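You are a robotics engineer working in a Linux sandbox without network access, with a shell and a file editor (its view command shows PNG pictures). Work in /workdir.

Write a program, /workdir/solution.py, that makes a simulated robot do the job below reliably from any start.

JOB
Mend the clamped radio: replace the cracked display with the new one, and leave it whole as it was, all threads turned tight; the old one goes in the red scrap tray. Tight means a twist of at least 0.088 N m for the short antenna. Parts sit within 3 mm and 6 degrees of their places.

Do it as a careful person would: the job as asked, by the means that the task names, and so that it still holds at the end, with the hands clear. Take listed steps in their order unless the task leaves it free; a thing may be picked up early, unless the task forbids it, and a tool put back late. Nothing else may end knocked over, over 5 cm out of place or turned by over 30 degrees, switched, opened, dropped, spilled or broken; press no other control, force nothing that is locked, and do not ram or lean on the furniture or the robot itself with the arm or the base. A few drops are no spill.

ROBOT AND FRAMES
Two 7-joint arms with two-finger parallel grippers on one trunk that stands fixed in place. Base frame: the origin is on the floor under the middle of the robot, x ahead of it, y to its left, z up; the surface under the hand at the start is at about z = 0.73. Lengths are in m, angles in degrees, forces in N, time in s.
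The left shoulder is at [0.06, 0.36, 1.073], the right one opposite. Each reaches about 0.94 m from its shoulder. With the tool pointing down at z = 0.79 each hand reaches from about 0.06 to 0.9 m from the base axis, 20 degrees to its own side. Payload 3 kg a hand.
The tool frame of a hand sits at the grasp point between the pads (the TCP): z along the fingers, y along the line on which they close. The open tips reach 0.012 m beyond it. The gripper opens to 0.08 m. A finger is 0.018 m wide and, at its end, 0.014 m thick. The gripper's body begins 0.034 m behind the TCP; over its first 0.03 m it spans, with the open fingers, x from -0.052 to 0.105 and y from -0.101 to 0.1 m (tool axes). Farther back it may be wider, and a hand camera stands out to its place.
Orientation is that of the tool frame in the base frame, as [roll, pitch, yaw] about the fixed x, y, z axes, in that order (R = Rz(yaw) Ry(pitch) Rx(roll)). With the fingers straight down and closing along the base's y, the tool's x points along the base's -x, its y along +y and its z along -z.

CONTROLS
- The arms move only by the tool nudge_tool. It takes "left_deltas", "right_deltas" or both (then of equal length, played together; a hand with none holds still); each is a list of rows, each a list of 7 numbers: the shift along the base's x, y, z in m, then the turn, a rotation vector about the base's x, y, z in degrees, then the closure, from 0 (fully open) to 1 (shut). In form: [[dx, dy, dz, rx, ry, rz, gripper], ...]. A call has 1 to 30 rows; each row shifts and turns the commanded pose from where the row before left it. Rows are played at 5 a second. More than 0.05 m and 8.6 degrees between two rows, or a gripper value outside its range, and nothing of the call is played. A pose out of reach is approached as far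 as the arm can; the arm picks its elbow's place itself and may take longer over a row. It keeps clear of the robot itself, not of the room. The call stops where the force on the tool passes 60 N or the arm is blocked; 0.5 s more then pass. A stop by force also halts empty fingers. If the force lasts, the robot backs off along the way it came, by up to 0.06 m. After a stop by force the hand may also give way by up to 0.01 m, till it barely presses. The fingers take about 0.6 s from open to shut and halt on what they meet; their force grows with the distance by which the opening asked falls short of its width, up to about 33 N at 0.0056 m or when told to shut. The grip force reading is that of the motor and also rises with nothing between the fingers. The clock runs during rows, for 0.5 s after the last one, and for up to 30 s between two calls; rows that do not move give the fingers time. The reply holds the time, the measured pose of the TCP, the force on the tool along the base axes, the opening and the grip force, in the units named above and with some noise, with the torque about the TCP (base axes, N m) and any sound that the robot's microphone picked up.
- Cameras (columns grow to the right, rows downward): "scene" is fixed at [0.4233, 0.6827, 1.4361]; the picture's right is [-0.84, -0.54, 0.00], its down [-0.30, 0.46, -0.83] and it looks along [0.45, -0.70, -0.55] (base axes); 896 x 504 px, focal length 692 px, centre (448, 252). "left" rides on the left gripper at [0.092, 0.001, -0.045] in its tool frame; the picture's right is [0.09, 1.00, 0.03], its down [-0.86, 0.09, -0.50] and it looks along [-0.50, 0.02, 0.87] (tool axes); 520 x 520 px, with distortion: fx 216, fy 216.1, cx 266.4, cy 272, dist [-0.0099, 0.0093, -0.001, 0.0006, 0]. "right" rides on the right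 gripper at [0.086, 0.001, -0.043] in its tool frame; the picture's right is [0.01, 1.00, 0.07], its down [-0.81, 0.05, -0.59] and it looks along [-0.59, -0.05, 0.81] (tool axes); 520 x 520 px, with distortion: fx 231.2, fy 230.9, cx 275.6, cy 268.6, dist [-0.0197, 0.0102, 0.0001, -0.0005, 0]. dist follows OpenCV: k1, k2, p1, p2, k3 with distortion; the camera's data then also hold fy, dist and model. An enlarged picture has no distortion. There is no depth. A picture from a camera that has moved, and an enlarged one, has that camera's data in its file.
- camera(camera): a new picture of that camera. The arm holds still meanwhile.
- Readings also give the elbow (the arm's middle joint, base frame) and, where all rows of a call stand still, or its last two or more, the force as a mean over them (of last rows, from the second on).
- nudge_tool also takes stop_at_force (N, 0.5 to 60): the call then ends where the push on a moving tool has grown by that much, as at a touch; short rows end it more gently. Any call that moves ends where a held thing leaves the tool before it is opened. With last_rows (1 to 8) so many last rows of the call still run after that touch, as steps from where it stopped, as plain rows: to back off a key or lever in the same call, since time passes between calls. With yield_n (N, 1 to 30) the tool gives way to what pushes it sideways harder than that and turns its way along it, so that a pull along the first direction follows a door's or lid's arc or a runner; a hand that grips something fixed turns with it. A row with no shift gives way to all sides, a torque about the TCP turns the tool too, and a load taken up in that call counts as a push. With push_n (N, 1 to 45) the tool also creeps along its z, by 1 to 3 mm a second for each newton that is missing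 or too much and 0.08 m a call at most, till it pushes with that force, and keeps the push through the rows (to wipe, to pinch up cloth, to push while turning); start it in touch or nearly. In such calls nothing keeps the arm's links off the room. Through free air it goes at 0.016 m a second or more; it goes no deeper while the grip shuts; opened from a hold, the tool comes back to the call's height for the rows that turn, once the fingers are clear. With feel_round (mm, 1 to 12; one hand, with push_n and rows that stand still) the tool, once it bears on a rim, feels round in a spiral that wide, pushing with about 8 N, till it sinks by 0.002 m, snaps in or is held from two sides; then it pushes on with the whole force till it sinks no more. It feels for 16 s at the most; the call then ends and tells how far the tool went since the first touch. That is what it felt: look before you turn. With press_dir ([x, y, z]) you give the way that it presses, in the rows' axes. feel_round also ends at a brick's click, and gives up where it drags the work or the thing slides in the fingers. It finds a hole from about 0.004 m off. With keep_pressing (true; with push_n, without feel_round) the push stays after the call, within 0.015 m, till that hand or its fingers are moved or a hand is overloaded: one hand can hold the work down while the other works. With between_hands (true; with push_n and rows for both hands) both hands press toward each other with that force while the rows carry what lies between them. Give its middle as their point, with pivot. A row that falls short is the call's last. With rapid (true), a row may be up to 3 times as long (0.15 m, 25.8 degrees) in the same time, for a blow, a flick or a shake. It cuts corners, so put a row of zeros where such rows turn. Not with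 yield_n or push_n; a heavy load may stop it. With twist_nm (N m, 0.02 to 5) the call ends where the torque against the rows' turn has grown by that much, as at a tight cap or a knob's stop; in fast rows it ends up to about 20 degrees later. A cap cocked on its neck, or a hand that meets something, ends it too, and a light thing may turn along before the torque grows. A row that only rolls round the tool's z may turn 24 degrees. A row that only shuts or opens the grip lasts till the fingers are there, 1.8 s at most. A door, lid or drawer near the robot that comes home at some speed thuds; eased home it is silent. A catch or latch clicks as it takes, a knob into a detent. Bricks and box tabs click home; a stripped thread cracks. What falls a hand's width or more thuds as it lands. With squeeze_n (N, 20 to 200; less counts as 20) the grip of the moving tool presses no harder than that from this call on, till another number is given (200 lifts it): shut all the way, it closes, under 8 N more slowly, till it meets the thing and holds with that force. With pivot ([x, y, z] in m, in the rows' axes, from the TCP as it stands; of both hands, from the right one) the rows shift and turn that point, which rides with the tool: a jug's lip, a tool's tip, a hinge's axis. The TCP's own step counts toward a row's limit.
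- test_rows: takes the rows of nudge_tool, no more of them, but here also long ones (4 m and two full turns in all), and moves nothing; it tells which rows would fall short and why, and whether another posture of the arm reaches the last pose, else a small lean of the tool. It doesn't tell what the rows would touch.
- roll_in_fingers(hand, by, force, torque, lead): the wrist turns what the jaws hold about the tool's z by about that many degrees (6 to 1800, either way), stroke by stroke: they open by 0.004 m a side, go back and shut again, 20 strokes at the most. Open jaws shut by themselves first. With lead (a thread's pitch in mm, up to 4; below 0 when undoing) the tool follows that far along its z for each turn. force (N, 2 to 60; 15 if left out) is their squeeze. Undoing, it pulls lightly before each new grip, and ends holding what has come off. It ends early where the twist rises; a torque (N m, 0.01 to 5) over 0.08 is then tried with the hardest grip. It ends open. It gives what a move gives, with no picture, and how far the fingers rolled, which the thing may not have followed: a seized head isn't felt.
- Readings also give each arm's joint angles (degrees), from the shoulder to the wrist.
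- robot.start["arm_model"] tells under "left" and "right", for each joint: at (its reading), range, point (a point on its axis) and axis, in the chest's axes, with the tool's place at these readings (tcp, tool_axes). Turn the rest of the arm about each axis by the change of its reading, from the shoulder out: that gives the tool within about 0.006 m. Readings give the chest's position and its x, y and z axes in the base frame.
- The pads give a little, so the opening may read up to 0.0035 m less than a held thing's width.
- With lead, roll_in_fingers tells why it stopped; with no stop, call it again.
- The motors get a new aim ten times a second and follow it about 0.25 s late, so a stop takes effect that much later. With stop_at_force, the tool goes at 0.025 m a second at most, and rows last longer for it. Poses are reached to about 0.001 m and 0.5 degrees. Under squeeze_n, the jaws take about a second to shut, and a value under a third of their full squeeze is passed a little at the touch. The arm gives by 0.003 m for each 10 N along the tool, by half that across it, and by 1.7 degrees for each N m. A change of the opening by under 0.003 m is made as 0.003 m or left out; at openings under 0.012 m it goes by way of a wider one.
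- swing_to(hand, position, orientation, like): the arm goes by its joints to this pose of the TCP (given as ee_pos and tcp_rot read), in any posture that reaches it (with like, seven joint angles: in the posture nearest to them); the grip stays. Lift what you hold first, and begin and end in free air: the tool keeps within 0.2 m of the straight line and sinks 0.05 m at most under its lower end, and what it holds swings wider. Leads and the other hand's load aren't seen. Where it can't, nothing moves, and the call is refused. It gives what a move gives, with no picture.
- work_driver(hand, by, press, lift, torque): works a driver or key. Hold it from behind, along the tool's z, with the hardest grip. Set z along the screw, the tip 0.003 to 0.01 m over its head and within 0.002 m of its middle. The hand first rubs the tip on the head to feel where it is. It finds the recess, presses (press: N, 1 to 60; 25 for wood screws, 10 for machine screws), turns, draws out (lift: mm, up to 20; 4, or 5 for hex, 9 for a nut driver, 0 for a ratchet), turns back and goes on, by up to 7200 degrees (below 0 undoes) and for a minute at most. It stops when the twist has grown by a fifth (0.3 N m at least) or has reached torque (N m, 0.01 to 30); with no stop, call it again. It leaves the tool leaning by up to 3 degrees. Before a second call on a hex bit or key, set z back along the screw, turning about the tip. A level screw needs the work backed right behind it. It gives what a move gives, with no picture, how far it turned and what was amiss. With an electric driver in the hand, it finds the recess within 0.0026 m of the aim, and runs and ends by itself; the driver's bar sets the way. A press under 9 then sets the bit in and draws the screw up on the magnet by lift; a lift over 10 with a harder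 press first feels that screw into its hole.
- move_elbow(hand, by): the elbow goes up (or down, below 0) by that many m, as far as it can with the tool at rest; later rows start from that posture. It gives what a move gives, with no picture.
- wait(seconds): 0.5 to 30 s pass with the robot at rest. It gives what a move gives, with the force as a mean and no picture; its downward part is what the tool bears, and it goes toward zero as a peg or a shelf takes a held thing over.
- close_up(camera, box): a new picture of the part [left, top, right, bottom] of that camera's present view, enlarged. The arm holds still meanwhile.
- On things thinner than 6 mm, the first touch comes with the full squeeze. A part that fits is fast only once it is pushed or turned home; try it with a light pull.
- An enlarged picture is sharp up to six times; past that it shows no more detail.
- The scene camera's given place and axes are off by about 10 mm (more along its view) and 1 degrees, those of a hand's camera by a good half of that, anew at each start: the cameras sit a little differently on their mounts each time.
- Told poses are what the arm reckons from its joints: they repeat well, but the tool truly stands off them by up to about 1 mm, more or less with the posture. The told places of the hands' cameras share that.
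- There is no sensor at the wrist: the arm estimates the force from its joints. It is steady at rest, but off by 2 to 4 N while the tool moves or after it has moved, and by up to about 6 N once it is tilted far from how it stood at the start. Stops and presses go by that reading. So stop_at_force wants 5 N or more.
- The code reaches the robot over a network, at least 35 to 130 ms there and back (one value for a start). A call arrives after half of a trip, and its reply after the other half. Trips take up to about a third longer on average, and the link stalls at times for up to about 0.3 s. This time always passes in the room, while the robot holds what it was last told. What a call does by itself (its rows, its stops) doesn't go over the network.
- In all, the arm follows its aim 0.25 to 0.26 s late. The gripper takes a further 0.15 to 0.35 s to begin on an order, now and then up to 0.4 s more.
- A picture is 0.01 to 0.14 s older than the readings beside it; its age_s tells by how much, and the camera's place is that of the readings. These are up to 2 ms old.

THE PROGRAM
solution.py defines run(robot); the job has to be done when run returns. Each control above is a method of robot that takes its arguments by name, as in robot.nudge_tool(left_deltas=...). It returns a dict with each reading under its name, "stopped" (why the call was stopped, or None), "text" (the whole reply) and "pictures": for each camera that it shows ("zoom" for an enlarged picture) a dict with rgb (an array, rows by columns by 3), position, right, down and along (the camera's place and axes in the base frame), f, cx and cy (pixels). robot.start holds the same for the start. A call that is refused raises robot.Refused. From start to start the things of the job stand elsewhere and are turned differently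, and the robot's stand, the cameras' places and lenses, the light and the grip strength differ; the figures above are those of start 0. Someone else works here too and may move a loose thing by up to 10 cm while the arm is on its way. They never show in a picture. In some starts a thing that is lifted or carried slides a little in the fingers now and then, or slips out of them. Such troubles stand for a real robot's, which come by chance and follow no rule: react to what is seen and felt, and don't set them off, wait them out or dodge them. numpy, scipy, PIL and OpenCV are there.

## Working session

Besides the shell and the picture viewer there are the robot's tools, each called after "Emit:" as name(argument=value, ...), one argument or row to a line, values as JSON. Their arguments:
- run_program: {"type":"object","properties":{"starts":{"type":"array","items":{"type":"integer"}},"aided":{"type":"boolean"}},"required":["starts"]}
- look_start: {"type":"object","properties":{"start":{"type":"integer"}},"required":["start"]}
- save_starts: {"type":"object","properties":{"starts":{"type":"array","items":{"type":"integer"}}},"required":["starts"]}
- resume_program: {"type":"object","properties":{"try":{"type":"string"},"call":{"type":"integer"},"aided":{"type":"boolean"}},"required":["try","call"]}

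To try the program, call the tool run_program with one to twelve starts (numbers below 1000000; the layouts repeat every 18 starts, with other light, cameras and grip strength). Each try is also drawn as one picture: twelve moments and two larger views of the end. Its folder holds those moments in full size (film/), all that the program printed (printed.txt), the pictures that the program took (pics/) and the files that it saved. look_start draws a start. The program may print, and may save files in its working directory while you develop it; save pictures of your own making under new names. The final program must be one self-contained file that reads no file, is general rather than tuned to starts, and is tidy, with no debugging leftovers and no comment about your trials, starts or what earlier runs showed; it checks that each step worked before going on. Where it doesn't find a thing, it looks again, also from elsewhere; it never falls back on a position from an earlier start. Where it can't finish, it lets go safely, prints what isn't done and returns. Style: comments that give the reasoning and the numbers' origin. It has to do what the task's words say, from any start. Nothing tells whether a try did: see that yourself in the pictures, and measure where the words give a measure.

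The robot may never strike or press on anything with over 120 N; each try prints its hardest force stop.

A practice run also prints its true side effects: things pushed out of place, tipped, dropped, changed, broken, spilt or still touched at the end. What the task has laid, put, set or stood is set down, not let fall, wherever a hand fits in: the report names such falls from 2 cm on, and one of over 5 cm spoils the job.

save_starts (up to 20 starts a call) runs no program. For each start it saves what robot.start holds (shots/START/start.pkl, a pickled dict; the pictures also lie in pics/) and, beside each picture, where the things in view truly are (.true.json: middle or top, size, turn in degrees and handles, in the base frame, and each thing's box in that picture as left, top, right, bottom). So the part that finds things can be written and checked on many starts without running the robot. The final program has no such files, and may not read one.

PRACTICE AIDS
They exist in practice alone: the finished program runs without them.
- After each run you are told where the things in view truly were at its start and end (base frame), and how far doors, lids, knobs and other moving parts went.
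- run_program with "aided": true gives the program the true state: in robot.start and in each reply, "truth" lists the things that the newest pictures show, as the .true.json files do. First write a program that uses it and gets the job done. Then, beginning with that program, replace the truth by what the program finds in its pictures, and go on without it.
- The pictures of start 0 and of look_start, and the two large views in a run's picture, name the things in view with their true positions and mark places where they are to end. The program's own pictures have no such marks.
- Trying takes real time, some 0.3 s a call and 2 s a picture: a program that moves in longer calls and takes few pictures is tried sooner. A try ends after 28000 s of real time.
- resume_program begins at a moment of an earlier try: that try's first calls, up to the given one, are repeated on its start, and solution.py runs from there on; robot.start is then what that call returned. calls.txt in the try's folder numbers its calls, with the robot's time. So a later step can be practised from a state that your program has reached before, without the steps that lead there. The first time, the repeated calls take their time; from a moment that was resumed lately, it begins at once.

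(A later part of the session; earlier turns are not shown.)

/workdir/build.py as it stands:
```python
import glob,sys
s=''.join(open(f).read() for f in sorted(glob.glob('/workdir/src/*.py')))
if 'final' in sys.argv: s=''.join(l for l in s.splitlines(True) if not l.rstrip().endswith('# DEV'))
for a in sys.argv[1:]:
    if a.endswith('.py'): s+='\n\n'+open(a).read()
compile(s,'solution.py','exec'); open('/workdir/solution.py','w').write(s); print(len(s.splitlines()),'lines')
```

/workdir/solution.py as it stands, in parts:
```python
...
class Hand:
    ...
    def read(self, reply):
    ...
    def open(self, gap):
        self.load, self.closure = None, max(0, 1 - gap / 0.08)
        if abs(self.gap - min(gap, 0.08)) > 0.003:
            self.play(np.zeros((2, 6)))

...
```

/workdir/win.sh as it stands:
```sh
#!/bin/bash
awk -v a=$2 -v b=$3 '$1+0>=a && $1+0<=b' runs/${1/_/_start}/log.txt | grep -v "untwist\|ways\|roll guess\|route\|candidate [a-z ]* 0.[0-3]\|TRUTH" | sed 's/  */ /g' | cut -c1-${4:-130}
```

View /workdir/runs/038_start111/film.png

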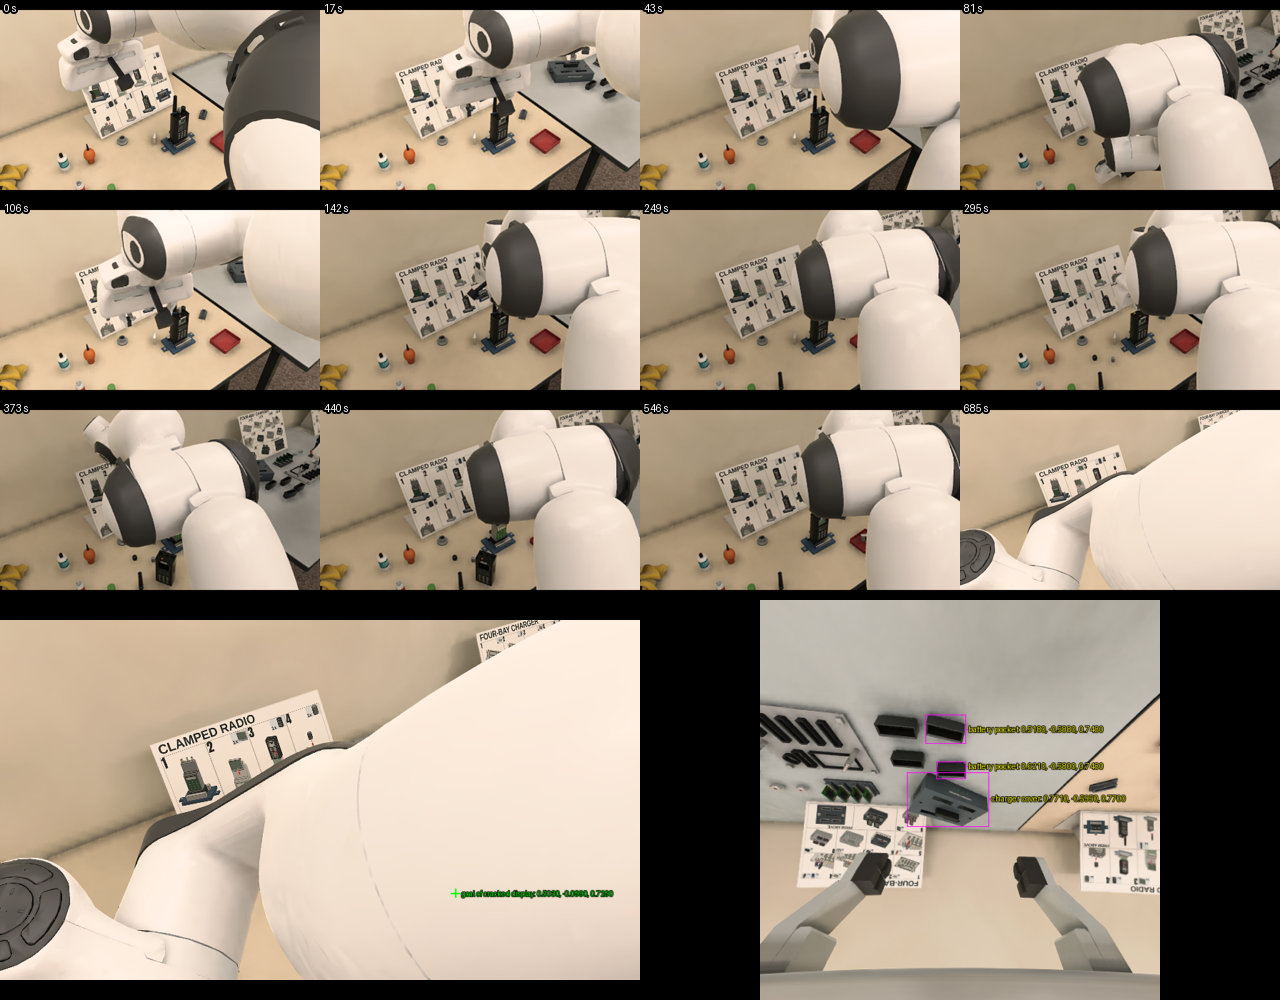

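```bash
cd /workdir && grep -H "passed its limit" runs/*/log.txt | cut -c1-190 | awk -F: '{c[$1]++; if (c[$1]<=2) print}'; cat drop.py
```

```text
runs/028_start4/log.txt: 352.6 !! None stopped in row 17 (left hand): the force on the tool passed its limit at 158 N (the readin [0.4501 0.1494 0.74  ]
runs/033_start28/log.txt:1112.0 !! None stopped in row 10 (left hand): the force on the tool passed its limit at 74 N (the reading [0.4892 0.2127 0.7124]
runs/035_start89/log.txt: 716.1 !! None stopped in row 8 (right hand): the force on the tool passed its limit at 88 N (the reading [ 0.5438 -0.0452  0.757 ]
runs/037_start107/log.txt: 307.9 !! None stopped in row 3 (left hand): the force on the tool passed its limit at 86 N (the readings [ 0.652  -0.0225  0.8709]
runs/037_start107/log.txt: 309.0 !! None stopped in row 3 (left hand): the force on the tool passed its limit at 86 N (the readings [ 0.652  -0.0224  0.8711]
runs/038_start118/log.txt:  56.7 !! None stopped in row 12 (left hand): the force on the tool passed its limit at 60 N (the reading [0.489  0.2591 0.7056]


# ---- practice only: let go of parts on purpose, to exercise the recovery
TRUTH, GONE = {}, set()
_read, _play, _close, _locate = Hand.read, Hand.play, Hand.close, Bench.locate
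def truth(name):
    t = TRUTH.get({"housing": "radio housing", "antenna": "short antenna"}.get(name, name))
    return t and (t["centre"], t.get("tilt"), t.get("yaw"), t.get("foot_top_z"), t["when"])
def read(self, reply):
    for t in reply.get("truth") or []:
        TRUTH[t["name"]] = {**t, "when": reply.get("time_s")}
    return _read(self, reply)
def close(self, part, grip):
    self.budget = None
    _close(self, part, grip)
    first = part.name not in TAKEN; TAKEN.add(part.name)
    if part.name not in DROPPED and ("display" in part.name or not first or RNG.random() < 0.5):
        self.budget = RNG.uniform(0.03, 0.45) if part.name == "housing" else RNG.uniform(0.02, 0.36) if "display" in part.name else RNG.uniform(0.02, 0.33)
def play(self, rows, **options):
    if self.load and getattr(self, "budget", None) is not None:
        way = np.cumsum(np.linalg.norm(np.array(rows)[:, :3], axis=1))
        if way[-1] > self.budget and (not options or rows[0][2] > 0):
            k = int(np.searchsorted(way, self.budget)); part = self.load; self.budget = None
            self.load = None
            side = self.side + "_deltas"
            first = self.deltas(rows[:k])[side]
            self.closure = max(0, 1 - (self.gap + 0.012) / 0.08)
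            both = first + self.deltas(list(rows[k:k + 2]) + [np.zeros(6)])[side]
            if len(both) > 30:
                self.robot.nudge_tool(**{side: both[:-15][:30]})
                if both[30:-15]: self.robot.nudge_tool(**{side: both[30:-15]})
                both = both[-15:]
            self.read(self.robot.nudge_tool(**{side: both}))
            DROPPED.add(part.name); self.aim = self.T
            log("DROP", part.name, self.T[:3, 3])
            raise Lost(part, self)
        self.budget -= way[-1]
    return _play(self, rows, **options)
def locate(self, thing, near, views=None):
    keep("bench", self.frozen()); keep("near", near)
    try:
        _locate(self, thing, near, views)
    finally:
        log("TRUTH", thing.name, truth(thing.name), "found", None if thing.T is None else thing.middle)
        keep("truth", (thing.name, truth(thing.name)))
Hand.read, Hand.play, Hand.close, Bench.locate = read, play, close, locate
TAKEN, LAST = set(), None
def run(robot):
    global RNG, DROPPED
    RNG, DROPPED = np.random.default_rng(int(robot.start["pictures"]["left"]["rgb"].sum())), set()
    repair = Repair(robot)
    for what, *step in repair.steps()[:LAST]:
        try:
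            log("=====", what)
            if len(step) > 1 and step[1] in GONE: continue
            repair.persist(*([repair.put_on, step[1]] if what.startswith("fit") else step))
            if LAST == 6 and what.startswith("take off"):
                part = repair.parts[step[1]]
                repair.persist(lambda: (repair.fetch(part), repair.park(repair.left)))
                log("PARKED", part.name, truth(part.name), part.middle)
        except (Failed, robot.Refused) as error:
            log("FAILED", what, error); print("FAILED", error)
            GONE.update(t.name for t in repair.missing); repair.missing.clear()
            with contextlib.suppress(Failed, Mishap, robot.Refused):
                repair.withdraw()
```

```bash
cd /workdir && cat t_r.py; cat dev.py; ./win.sh 038_117 455 680 150
```

```text
from dev import *
use('abcdefgh'); G=globals()
ims=[]
for run,t,name in (('031_1',965,'volume knob'),('033_21',939,'channel knob'),('033_23',764,'channel knob'),('033_26',1555,'channel knob'),('033_26',1824,'volume knob'),('034_45',834,'channel knob'),('034_55',945,'volume knob'),('033_33',2394,'antenna'),('033_32',753,'cracked display')):
    B=thaw('runs/'+run.replace('_','_start'),G,t); part=B.parts[name]; obs=B.obstacles(part)
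    for h in B.hands: h.body=h.BODY*(1,1 if h.side=='left' else -1,1,1)
    print(run,name,part.middle,apply(inv(B.radio),part.middle),part.T[:3,2].round(1),'hardship',round(B.hardship(part),1))
    place=part.middle.copy(); place[2]=part.points[:,2].min()+0.015
    keys=grid(range(0,360,15),range(-60,61,10)); poses=np.array([tool_pose(place,y,t) for y,t in keys])
    for h in B.hands:
        room=h.room(poses,0.032,obs,B.level); ease=h.posture(poses)[0]
        for k in np.argsort(-np.where(ease>0,room,-9+ease))[:1]:
            per={t.name:round(float(h.room(poses[k][None],0.032,cKDTree(apply(t.T,t.skin)),B.level)[0])*1000) for t in B.things if t.T is not None and t is not part and h.room(poses[k][None],0.032,cKDTree(apply(t.T,t.skin)),B.level)[0]<0.02}
            print('   ',h.side,keys[k],round(room[k]*1000,1),round(ease[k],2),per if room[k]>-1 else '',h.room(poses[k][None],0.032,cKDTree(B.table.clutter),B.level).round(3)*1000)
    im=plan_view(B,520); p=part.middle; cv2.circle(im,(int((0.55-p[1])*520),int((1.1-p[0])*520)),9,(255,255,0),2); cv2.putText(im,run,(5,20),0,.6,(255,255,0),2); ims.append(im)
sheet(ims,'/tmp/v.png',3)
import pickle,cv2,glob,numpy as np
def load(f):
    d=pickle.load(open(f,'rb'))
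    for e in d['log']: e['pic']['rgb']=cv2.imdecode(e['pic']['rgb'],1)
    return d
def sheet(ims,out,cols,w=None):
    if w: ims=[cv2.resize(i,(w,int(w*i.shape[0]/i.shape[1])),interpolation=cv2.INTER_AREA) for i in ims]
    ims=[np.dstack([i]*3) if i.ndim==2 else i for i in ims]
    H=max(i.shape[0] for i in ims);W=max(i.shape[1] for i in ims); m=np.zeros((H*((len(ims)+cols-1)//cols),W*cols,3),np.uint8)
    for i,im in enumerate(ims): m[i//cols*H:i//cols*H+im.shape[0],i%cols*W:i%cols*W+im.shape[1]]=im
    cv2.imwrite(out,m[...,::-1])
def use(*names,into=None):
    import inspect
    g=into if into is not None else inspect.stack()[1][0].f_globals
    for f in sorted(glob.glob('/workdir/src/*.py')):
        if not names or f.split('/')[-1][0] in names[0]: exec(compile(open(f).read(),f,'exec'),g)
def sets(pat='runs/01[01]_*/data.pkl'): return sorted(glob.glob(pat),key=lambda f:int(f.split('start')[1].split('/')[0]))
np.set_printoptions(precision=4,suppress=True,linewidth=200)
def draw(view,shape,pts,g,im=None,col=(255,0,0),sp=0.0015):
    im=view.rgb.copy() if im is None else im
    o=g['Outline'](view,shape,pts,sp)
    for u,n in zip(view.project(o.points(pts)),o.outward):
        cv2.line(im,tuple(np.round(u).astype(int).tolist()),tuple(np.round(u+3*n).astype(int).tolist()),col,1)
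    return im
def views_of(f,g,tags,side=None):
    C=pickle.load(open('/workdir/cal.pkl','rb')); d=load(f); out=[]
    for e in d['log']:
        if e['tag'] in tags and side in (None,e['side']):
            v=g['View'](e['pic'],C[f,e['side']]); T=g['pose'](e['p']); T[:3,:3]=e['R']
            for b in g['finger_bodies'](e['gap']): v.hide(g['apply'](T,b))
            out.append(v)
    return out,d['truth']
def kept(run,g,tag=None):
    def un(x):
        if isinstance(x,dict) and 'VIEW' in x:
            v=g['View'].__new__(g['View']); v.__dict__.update(x['VIEW']); v.rgb=cv2.imdecode(v.rgb,1); v.usable=cv2.imdecode(v.usable,0); return v
        return [un(y) for y in x] if isinstance(x,list) else x
    f=open(f'{run}/keep.pkl','rb')
    while True:
        try: t,c,x=pickle.load(f)
        except EOFError: return
        if tag in (None,t): yield t,c,un(x)
def thaw(run,g,k=-1):
    s=min(kept(run,g,'bench'),key=lambda e:abs(e[1]-k))[2]
    def mk(cls,d): o=g[cls].__new__(g[cls]); o.__dict__.update(d); return o
    B=mk('Repair',dict(radio=s['radio'],level=s['level'],table=mk('Table',s['table'])))
    for k,d in s['hands'].items():
        h=mk('Hand',d); h.load=None; h.reaches=lambda poses: True; setattr(B,k,h)
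    B.things=[mk(c,{**d,'shape':mk('Shape',d['shape'])}) for c,d in s['things']]; B.parts={t.name:t for t in B.things}; B.tray=B.parts['scrap tray']
    B.failures=[]; B.hands=(B.right,B.left); B.chassis=B.parts['chassis']; B.engage=lambda h: None; g['keep']=lambda t,x:x; g['log']=print
    return B
def plan_view(B,scale=1500):
    im=np.zeros((int(.8*scale),int(1.0*scale),3),np.uint8)
    for cloud,ch in ((B.table.clutter,0),(B.known(),1)):
        for p in cloud[np.argsort(cloud[:,2])]:
            c=[0,0,0]; c[ch]=int(min(255,80+(p[2]-B.level)*2500)); cv2.circle(im,(int((0.55-p[1])*scale),int((1.1-p[0])*scale)),3,c,-1)
    return im
def unpack(x,g):
    if isinstance(x,dict) and 'VIEW' in x:
        v=g['View'].__new__(g['View']); v.__dict__.update(x['VIEW']); v.rgb=cv2.imdecode(v.rgb,1); v.usable=cv2.imdecode(v.usable,0); return v
    return [unpack(y,g) for y in x] if isinstance(x,(list,tuple)) else x
def bench_of(s,g):
    def mk(cls,d): o=g[cls].__new__(g[cls]); o.__dict__.update(d); return o
    B=mk('Repair',dict(radio=s['radio'],level=s['level'],table=mk('Table',s['table'])))
    for k,d in s['hands'].items():
        h=mk('Hand',d); h.load=None; h.reaches=lambda poses: True; setattr(B,k,h)
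    B.things=[mk(c,{**d,'shape':mk('Shape',d['shape'])}) for c,d in s['things']]; B.parts={t.name:t for t in B.things}; B.tray=B.parts['scrap tray']
    B.failures=[]; B.hands=(B.right,B.left); B.chassis=B.parts['chassis']; B.engage=lambda h: None; g['keep']=lambda t,x:x; g['log']=lambda *a:None
    return B
def case(name,g):
    c=pickle.load(open(name if name.endswith('pkl') else f'/workdir/cases/{name}.pkl','rb')); c['rounds']=unpack(c['rounds'],g); c['B']=bench_of(c['bench'],g); c['part']=c['B'].parts[c['name']]; c['part'].T=None; c['B'].fixtures=c['fix']
    return c
 461.7 close new display 0.0416 0.0418 1
 466.9 !! thud stopped in row 18 (left hand): the held thing left the tool; the commanded pose is now the [0.6518 0.02 0.9496]
 468.3 RECOVER the new display is not where it should be
 480.2 seat new display 0.38 [-0.5 0.1 1.6]
 519.1 candidate new display 0.63 0.0 5 [ 0.4473 -0.027 0.742 ] [ 0.7645 -0.6446 0. ] -40
 519.1 locate new display 0.63 [ 0.4331 -0.015 0.742 ]
 537.2 plan new display 239 10.8
 537.2 pick new display left [ 0.4473 -0.027 0.7522] [ -0. -0. -40.]
 548.8 still new display 0.8 [-3.1 0.8 0. ] 0.1
 556.9 close new display 0.0413 0.0418 1
 558.1 plan new display 11 9.0
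 558.1 placing new display left [ 0.59 -0.03 0.7525] [ -0. 0. -105.]
 561.9 hold new display 0.84 [-1.2 0.1 0.7] [-0.1 -0.6 -0.4]
 566.7 set down new display -1.0
 568.9 still new display 0.73 [-0.1 1.3 0. ] 0.1
 574.7 plan new display 624 2.8
 574.7 pick new display right [ 0.5869 -0.0456 0.7522] [29. -7. 76.]
 581.3 still new display 0.62 [-0.1515 0.8223 0. ] 0.0
 588.6 close new display 0.0413 0.0418 1
 589.7 plan new display 11 2.3
 589.7 placing new display right [ 0.6002 -0.1327 0.7696] [ 16. 58. -15.]
 596.3 hold new display 1.0 [ 6.7 -0. -4.5] [-0.1 0.1 -0.1]
 596.3 plan new display 11 3.9
 596.3 placing new display right [ 0.599 -0.1324 0.7628] [ 14. 53. -15.]
 598.0 hold new display 0.99 [-0.1308 0. 0.0556] [-0. 0. -0.1]
 602.1 set down new display 8.9
 602.1 RECOVER the place for the new display is not free
 602.1 plan new display 11 3.8
 602.1 placing new display right [ 0.5819 -0.0253 0.763 ] [-27. -48. 150.]
 614.1 hold new display 0.65 [-2.1 -0. 1.3] [-0.3 -0. 0.5]
 618.1 set down new display 6.5
 620.5 still new display 0.82 [-1.8 1.4 0. ] 0.7
 629.9 pick new display left [ 0.5846 -0.0268 0.7696] [ 0. 0. -30.]
 639.3 still new display 0.87 [ 0.1215 -0.7684 0. ] 0.3
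 647.0 close new display 0.0416 0.0418 1
 654.7 hold new display 1.0 [-0.0055 0.0218 -0.4684] [ 0.2 -0.5 -0.1]
 664.7 slide new display [0. 0.] [-0.4 -0.7 -0.4]
 668.0 still new display 0.78 [-0.9635 -0.4589 0. ] 0.0
 668.0 ===== fit the housing
 668.0 pick housing left [0.6004 0.1595 0.8365] [ 0. 0. -60.]
 672.4 still housing 0.88 [-0.6187 0.3684 0. ] 0.4
```

```bash
cd /workdir && python build.py final && awk 'length>108 {print FILENAME": "FNR": "length": "$0}' solution.py; (python -m pyflakes solution.py || true) 2>&1 | head; python - <<'E'
import ast,re,collections
s=open('/workdir/solution.py').read(); t=ast.parse(s)
names=collections.Counter(re.findall(r'[A-Za-z_]\w*',s))
for n in ast.walk(t):
    if isinstance(n,(ast.FunctionDef,ast.ClassDef)):
        if names[n.name]<2: print('unused',n.name)
nod=[(n.name,n.end_lineno-n.lineno+1) for n in ast.walk(t) if isinstance(n,(ast.FunctionDef,ast.ClassDef)) and not ast.get_docstring(n)]
print(nod)
E
```

```text
1906 lines
solution.py: 357: 114:             drop = outline.contrast(view.project(outline.points(points) + shifts[:, None]), 0.001 * outline.scale)
solution.py: 489: 110:     corners = [(x, -half_width, bottom), (x, half_width, bottom), (x, half_width, top), (x, -half_width, top)]
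solution.py: 563: 114:     return solid_shape(np.vstack([box((-45, 45), (-41, 41), (0, 22)), box((-41, 41), (-45, 45), (0, 22))]), "red")
solution.py: 654: 112:         rim = ndimage.binary_dilation(self.top, iterations=6) & ~ndimage.binary_dilation(self.top, iterations=2)
solution.py: 838: 112:             dip = np.arccos(np.clip((fore ** 2 + length ** 2 - upper ** 2) / (2 * fore * length), -1, 1)) + 0.21
solution.py: 861: 114:         centres = np.hstack([balls[:, :3] @ poses[:, :3, :3].transpose(0, 2, 1) + poses[:, None, :3, 3], forearm])
solution.py: 942: 117:             support, seen = best([(support, seen), refine([view], shape.only(shape.marks), seen, slop, reaches)[:2]])
solution.py: 961: 110:             for a, b, c in shape.points[index][ConvexHull(shape.points[index], qhull_options="QJ").simplices]:
solution.py: 1029: 109:         return [self.resting(T @ pose(middle, turn) @ pose(-middle), apply(T, self.shape.points)[:, 2].min())
solution.py: 1030: 112:                 for turn in turns if turn.any() and abs(abs(apply(pose(turn=turn), size)) - size).max() < 0.008]
solution.py: 1088: 114:         self.tray.skin = np.vstack([walls * (s, s, 1) for s in (0.96, 1.04)])  # it is hollow; a fit lies mid-wall
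solution.py: 1121: 115:         return cKDTree(np.vstack([self.table.clutter, self.known(*but)]), balanced_tree=False, compact_nodes=False)
solution.py: 1210: 112:             guesses = search(views, shape, [pose(turn=yaw * Z) for yaw in (-30, 0, 30)], places, 0.011, 5, 0.03)
solution.py: 1219: 112:             support, self.radio, rest = refine(self.circle(T, top[2] + 0.04, [top - 0.11 * Z], 0.075), shape, T,
solution.py: 1220: 113:                                                (0.003, 0.003, 0.003, 0, 0, 2), (0.003, 0.0015, 0.001), stretches)
solution.py: 1257: 109:         near = self.ground(apply(guess, part.shape.middle) + part.fine * grid(span(24, 3), span(24, 3), [0]))
solution.py: 1265: 112:         support, T, _ = best(part.judge(views, narrow(views, part.shape, T, 0.004), 5 * odd) for _, T in starts)
solution.py: 1280: 109:         bonus = (0.25 * covered - self.doubt(places) + 15 * np.minimum(self.distance_to_known(places), 0.022)
solution.py: 1282: 118:         return [T for _, T in search(views, thing.shape, thing.turns(rough=True), places, 0.004, count, 0.025, bonus)]
solution.py: 1300: 116:                                                 (0.012, 0.008, 0.004, 0.004), 0.1 * np.eye(3)[:2]) for T in guesses)
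solution.py: 1305: 124:             self.table.clutter = clutter[self.distance_to_known(clutter) > np.where(self.on_fixture(clutter), 0.015, 0.025)]
solution.py: 1327: 118:                 found += [self.identify(part, views, T, manner) for T, views in zip(guesses, close) if len(views) > 1]
solution.py: 1328: 111:         return max(found, key=lambda find: min(find[0], 0.6) - 0.2 * np.linalg.norm(find[1][:2, 3] - near[:2]))
solution.py: 1406: 109:                 if (thing in shunned or thing.name in ("scrap tray", "new display")) and thing.T is not None:
solution.py: 1436: 112:         return np.array([pose(place, yaw * Z) for place in places for yaw in yaws]), np.repeat(costs, len(yaws))
solution.py: 1455: 113:         """The cheapest way to leave a part at one of the spots: (cost, hand, pose to take it, pose to leave it).
solution.py: 1462: 116:             for lean_cost, tool, rest in self.stances(part, hand.hold if T is None else part.held(inv(part.T) @ T)):
solution.py: 1476: 118:             cost, end = self.cheapest(hand, poses, np.where(costs < plan[0], costs, np.inf), [] if T is None else [T])
solution.py: 1499: 109:         # If it touches early in two places, it is not the places that are wrong but its pose in the fingers.
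solution.py: 1502: 112:             self.table.clutter = np.vstack([self.table.clutter, apply(part.resting(left_at, floor), part.skin)])
solution.py: 1503: 110:             raise Lost(self.tray, hand) if into_tray else Mishap(f"the place for the {part.name} is not free")
solution.py: 1526: 109:             if hand.T[2, 3] > T[2, 3] + 0.006:  # else a finger has met a low neighbour, and the grip will do
solution.py: 1555: 110:         for place in places:  # the fingertips stay 3 mm over the ground, the gripper's bar 1 cm over the part
solution.py: 1561: 118:             centred = np.unique((places + dot(part.middle - places, closing) * closing * (not skew)).round(4), axis=0)
solution.py: 1562: 111:             poses = np.array([tool_pose(place, yaw, tilt) for place in centred for tilt in range(-60, 31, 10)])
solution.py: 1589: 128:             if cost > 4 and not self.in_tray(other.middle) and max(self.hardship(part, other), self.hardship(other)) < cost - 2:
solution.py: 1593: 110:         """Move a resting part to one of the spots with whichever hand does it best; tells whether one can."""
solution.py: 1618: 111:             return np.min([self.cost(hand, rests @ grip, gap, obstacles) for grip in grips], axis=0, initial=4)
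solution.py: 1667: 110:         bolts = apply(self.radio, box([0], (-70, 70), [0]) * scale)  # the clamp's; they look much like a knob
solution.py: 1777: 110:             untried = np.vstack([np.zeros(3), *(turned([(0.8 * ring, 0)], 6 * ring) for ring in range(1, 5))])
solution.py: 1786: 110:                 untried, deepest = np.delete(untried, k, 0), min(deepest, reached, key=lambda place: place[2])
python3.13: No module named pyflakes
unused on_level
unused __len__
[('inv', 5), ('apply', 2), ('shifted', 2), ('at_height', 2), ('unit', 2), ('dot', 2), ('heading', 2), ('roll_pitch_yaw', 4), ('wrap', 2), ('grid', 2), ('span', 3), ('fall_off', 2), ('box', 2), ('solid_shape', 4), ('housing_shape', 7), ('display_shape', 6), ('knob_shape', 4), ('clamp_shape', 4), ('tray_shape', 2), ('Hand', 271), ('Repair', 251), ('run', 12), ('__init__', 3), ('__init__', 14), ('project', 11), ('rays', 6), ('__init__', 4), ('add', 4), ('join', 4), ('scaled', 4), ('only', 4), ('size', 2), ('middle', 2), ('__init__', 36), ('__len__', 2), ('points', 2), ('placed', 3), ('points', 3), ('__init__', 31), ('is_bare', 2), ('__init__', 19), ('read', 14), ('rows', 3), ('deltas', 2), ('move', 11), ('rise', 2), ('open', 4), ('reaches', 6), ('view', 5), ('look', 2), ('sees', 3), ('enlarged', 8), ('zoom', 2), ('__init__', 12), ('points', 2), ('middle', 2), ('settled', 2), ('__init__', 6), ('width', 2), ('opening', 2), ('__init__', 13), ('add', 3), ('placed_parts', 2), ('distance_to_known', 2), ('in_tray', 2), ('obstacles', 2), ('survey', 2), ('find_leaflet', 17), ('on_fixture', 2), ('park', 3), ('pick', 11), ('__init__', 4), ('look_round', 16), ('model_parts', 18), ('take_off', 4), ('scrap', 21), ('put_on', 25), ('persist', 10), ('steps', 6), ('misfit', 4), ('cramped', 2)]
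```

```bash
cd /workdir && cp solution.py /tmp/before_tidy.py && cp solution.py src_v7/final.txt && awk 'length>100' solution.py | wc -l; grep -n "rays\|on_level" solution.py t_*.py dev.py | head -20; cat t_dry.py | head -40; cat t_k.py | head -30; cat t_h.py | head -30; ls cases | wc -l; python -c "import black" 2>&1 | tail -1; which ruff flake8 pylint
```

```text
112
solution.py:125:        # The camera's data count from the picture's corner, arrays from a pixel's middle.
solution.py:167:    def rays(self, pixels):
solution.py:171:        rays = np.column_stack([xy, np.ones(len(xy))]) @ self.T[:3, :3].T
solution.py:172:        return rays / np.linalg.norm(rays, axis=1, keepdims=True)
solution.py:174:    def on_level(self, pixels, z):
solution.py:175:        """Where the rays through these pixels meet the height z."""
solution.py:176:        rays = self.rays(pixels)
solution.py:177:        return self.T[:3, 3] + rays * ((z - self.T[2, 3]) / np.minimum(rays[:, 2:], -1e-3))
t_pad0.py:10:        o=v.T[:3,3]*[1,s,1]-[0,e['gap']/2,0]; r=v.rays([u])[0]*[1,s,1]; P=np.eye(3)-np.outer(r,r); A+=P; b+=P@o
t_sfm.py:13:        a=V[i].rays([K[i][0][x.queryIdx].pt for x in m])@V[i].T[:3,:3]; b=V[j].rays([K[j][0][x.trainIdx].pt for x in m])@V[j].T[:3,:3]
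"""Planner dry run: random resting poses; count carries until the part can be fitted."""
from dev import *
use('abcdefgh')
import sys,time,collections
rng=np.random.default_rng(int(sys.argv[2])); N=int(sys.argv[3]); G=globals()
runs=[r for r in sorted(glob.glob(sys.argv[1])) if any(True for _ in kept(r,G,'bench'))]
res=collections.defaultdict(list); t0=time.time()
for run in runs:
  B0=thaw(run,G,1e5); log=lambda *a:None
  for n in range(N):
    for h in B0.hands: h.reaches=None
    B=copy.deepcopy(B0)
    for h in B.hands: h.reaches=lambda p:True
    name=str(rng.choice(['antenna','volume knob','channel knob','housing','new display'])); part=B.parts[name]
    if part.round: B.parts['housing'].T=B.parts['housing'].home
    obs=B.obstacles(part); turns=part.turns(False)+([part.resting(pose(turn=180*X),0)]*4 if 'knob' in name else [])
    while True:
        T=pose(B.radio[:3,3]+[*rng.normal([-0.04,0.05],0.09),0],rng.uniform(0,360)*Z)@turns[rng.integers(len(turns))]
        sk=apply(T,part.skin)
        if obs.query(sk)[0].min()>0.005 and (abs(apply(inv(B.radio),sk)[:,:2])>(0.042,0.056)).any(1).all() and -0.22<apply(inv(B.radio),sk)[:,0].min() and apply(inv(B.radio),sk)[:,0].max()<0.19: break
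    part.T=T; seq=[]
    def pick(hand,part,T):
        seq.append(f"{hand.side[0]}{B.cost(hand,T[None],part.opening(inv(part.T)@T),B.obstacles(part))[0]:.1f}")
        hand.load,hand.hold,part.T=part,part.held(inv(part.T)@T),None
    def put_down(hand,spots,drawback=None):
        part=hand.load; *_,T=B.plan(part,[(0,hand,None)],spots,drawback)
        if T is None: return False
        part.T=part.settled(T@hand.hold,B.level); hand.load=None
        seq.append(f"({B.cost(hand,T[None],part.opening(inv(hand.hold)),B.obstacles(part))[0]:.1f} u{part.T[2,2]:.0f} l{apart(part.T,T@hand.hold)[1]:.0f})"); return True
    B.pick,B.put_down=pick,put_down
    try: B.fetch(part); k=len(seq)//2
    except (Failed,Mishap) as e: k=9
    res[name].append(k)
    if k>2 or len(sys.argv)>4: print(run[-2:],name,apply(inv(B.radio)@T,part.shape.middle).round(3),(inv(B.radio)@T)[:3,2].round(1),k,*seq)
for k,v in res.items(): print(k,sorted(collections.Counter(v).items()))
print(round(time.time()-t0),'s')
import re,glob,numpy as np
np.set_printoptions(precision=2,suppress=True,linewidth=200)
num=lambda s:np.array([float(x) for x in s.split()])
rows=[]
for d in sorted(glob.glob('runs/03[0-9]_start*')):
    L=open(d+'/log.txt').read().splitlines()
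    yaw=[float(m[1]) for l in L if (m:=re.search(r'radio [\d.]+ \[[^\]]*\] (-?[\d.]+) ',l))]
    if not yaw: continue
    for k in ('volume knob','channel knob'):
        ev=[]
        for l in L:
            if m:=re.search(rf'hold {k} ([\d.]+) \[([^\]]*)\]',l): ev.append(('h',float(m[1]),num(m[2])))
            elif m:=re.search(rf'slide {k} \[[^\]]*\] \[([^\]]*)\]',l): ev.append(('s',num(m[1])))
            elif f'close {k}' in l: ev.append(('c',))
        kinds=''.join(e[0] for e in ev)
        if not re.match(r'chhchs+',kinds): continue
        n=len(re.match(r'chhch(s+)',kinds)[1]); r=ev[4+n][1]
        if r[2]>5.5: print('fail',d,k,ev[1][1:],ev[2][1:],ev[4][1:]); continue
        a=np.radians(yaw[-1]+90); rx=r[0]*np.cos(a)+r[1]*np.sin(a); ry=r[0]*np.sin(a)-r[1]*np.cos(a)
        h=[ev[i][2]*(ev[i][1]>0.65) for i in (1,2,4)]
        rows.append([k[0]=='v',n,rx,ry,h[0][0],h[0][2],h[1][0],h[1][2],h[2][0],h[2][2],ev[1][1],ev[2][1],ev[4][1]])
R=np.array(rows); print(len(R),np.bincount(R[:,1].astype(int)))
for v in (0,1):
    Q=R[R[:,0]==v]; y=Q[:,4]-Q[:,8]+Q[:,2]
    print('vol' if v else 'chan',len(Q),'mean',Q[:,1:].mean(0),'\n sd',Q[:,1:].std(0))
    ac=lambda i:0.485*Q[:,i]+0.874*Q[:,i+1]
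    for nm,e in (('now',Q[:,4]-Q[:,8]),('dead',Q[:,4]+Q[:,6]),('across',(ac(4)-ac(8))/0.485),('half',(2*Q[:,4]+Q[:,6]-Q[:,8])/2)):
        print(' ',nm,(y-e).mean().round(2),(y-e).std().round(2))
print(R[R[:,1]>2])
from dev import *
use('abcdefgh'); G=globals()
import sys,re
out=[]; G['keep']=lambda t,x:x; G['log']=lambda *a: out.append(a)
n=0
for run in sorted(sum([glob.glob(p) for p in sys.argv[1:]],[])):
    old={round(float(m[1]),1):(float(m[2]),np.array(m[3].split(),float),np.array(m[4].split(),float)) for l in open(run+'/log.txt') if (m:=re.match(r'\s*([\d.]+) hold [a-z ]+ ([\d.]+) \[(.*?)\] \[(.*?)\]',l))}
    for t,c,(name,pts,T,v) in kept(run,G,'hold'):
        if 'knob' in name or name=='antenna': continue
        sh={**{k:s for k,(s,_) in radio_parts().items()},'new display':display_shape()}[name]; sh=sh.scaled(np.ptp(pts,axis=0)/sh.size)
        p=Part.__new__(Part); p.name,p.shape,p.round=name,sh,False; p.grip=tool_pose((-0.004,0,sh.size[2]-0.004))
        h=Hand.__new__(Hand); h.load,h.hold,h.eye,h.T=p,T,v.T,tool_pose((0,0,0)); h.zoom=lambda pts:v
        h.check_hold(); _,_,s,d,a=out[-1]; o=old[round(c,1)]; n+=1
        if abs(a-o[2]).max()>1.5 or abs(d-o[1]).max()>1: print(run[5:],c,name,o[0],o[1].round(1),o[2],'->',s,d.round(1),a)
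print(n)
223
ModuleNotFoundError: No module named 'black'which: no ruff in (/usr/local/sbin:/usr/local/bin:/usr/sbin:/usr/bin:/sbin:/bin)
which: no flake8 in (/usr/local/sbin:/usr/local/bin:/usr/sbin:/usr/bin:/sbin:/bin)
which: no pylint in (/usr/local/sbin:/usr/local/bin:/usr/sbin:/usr/bin:/sbin:/bin)
```

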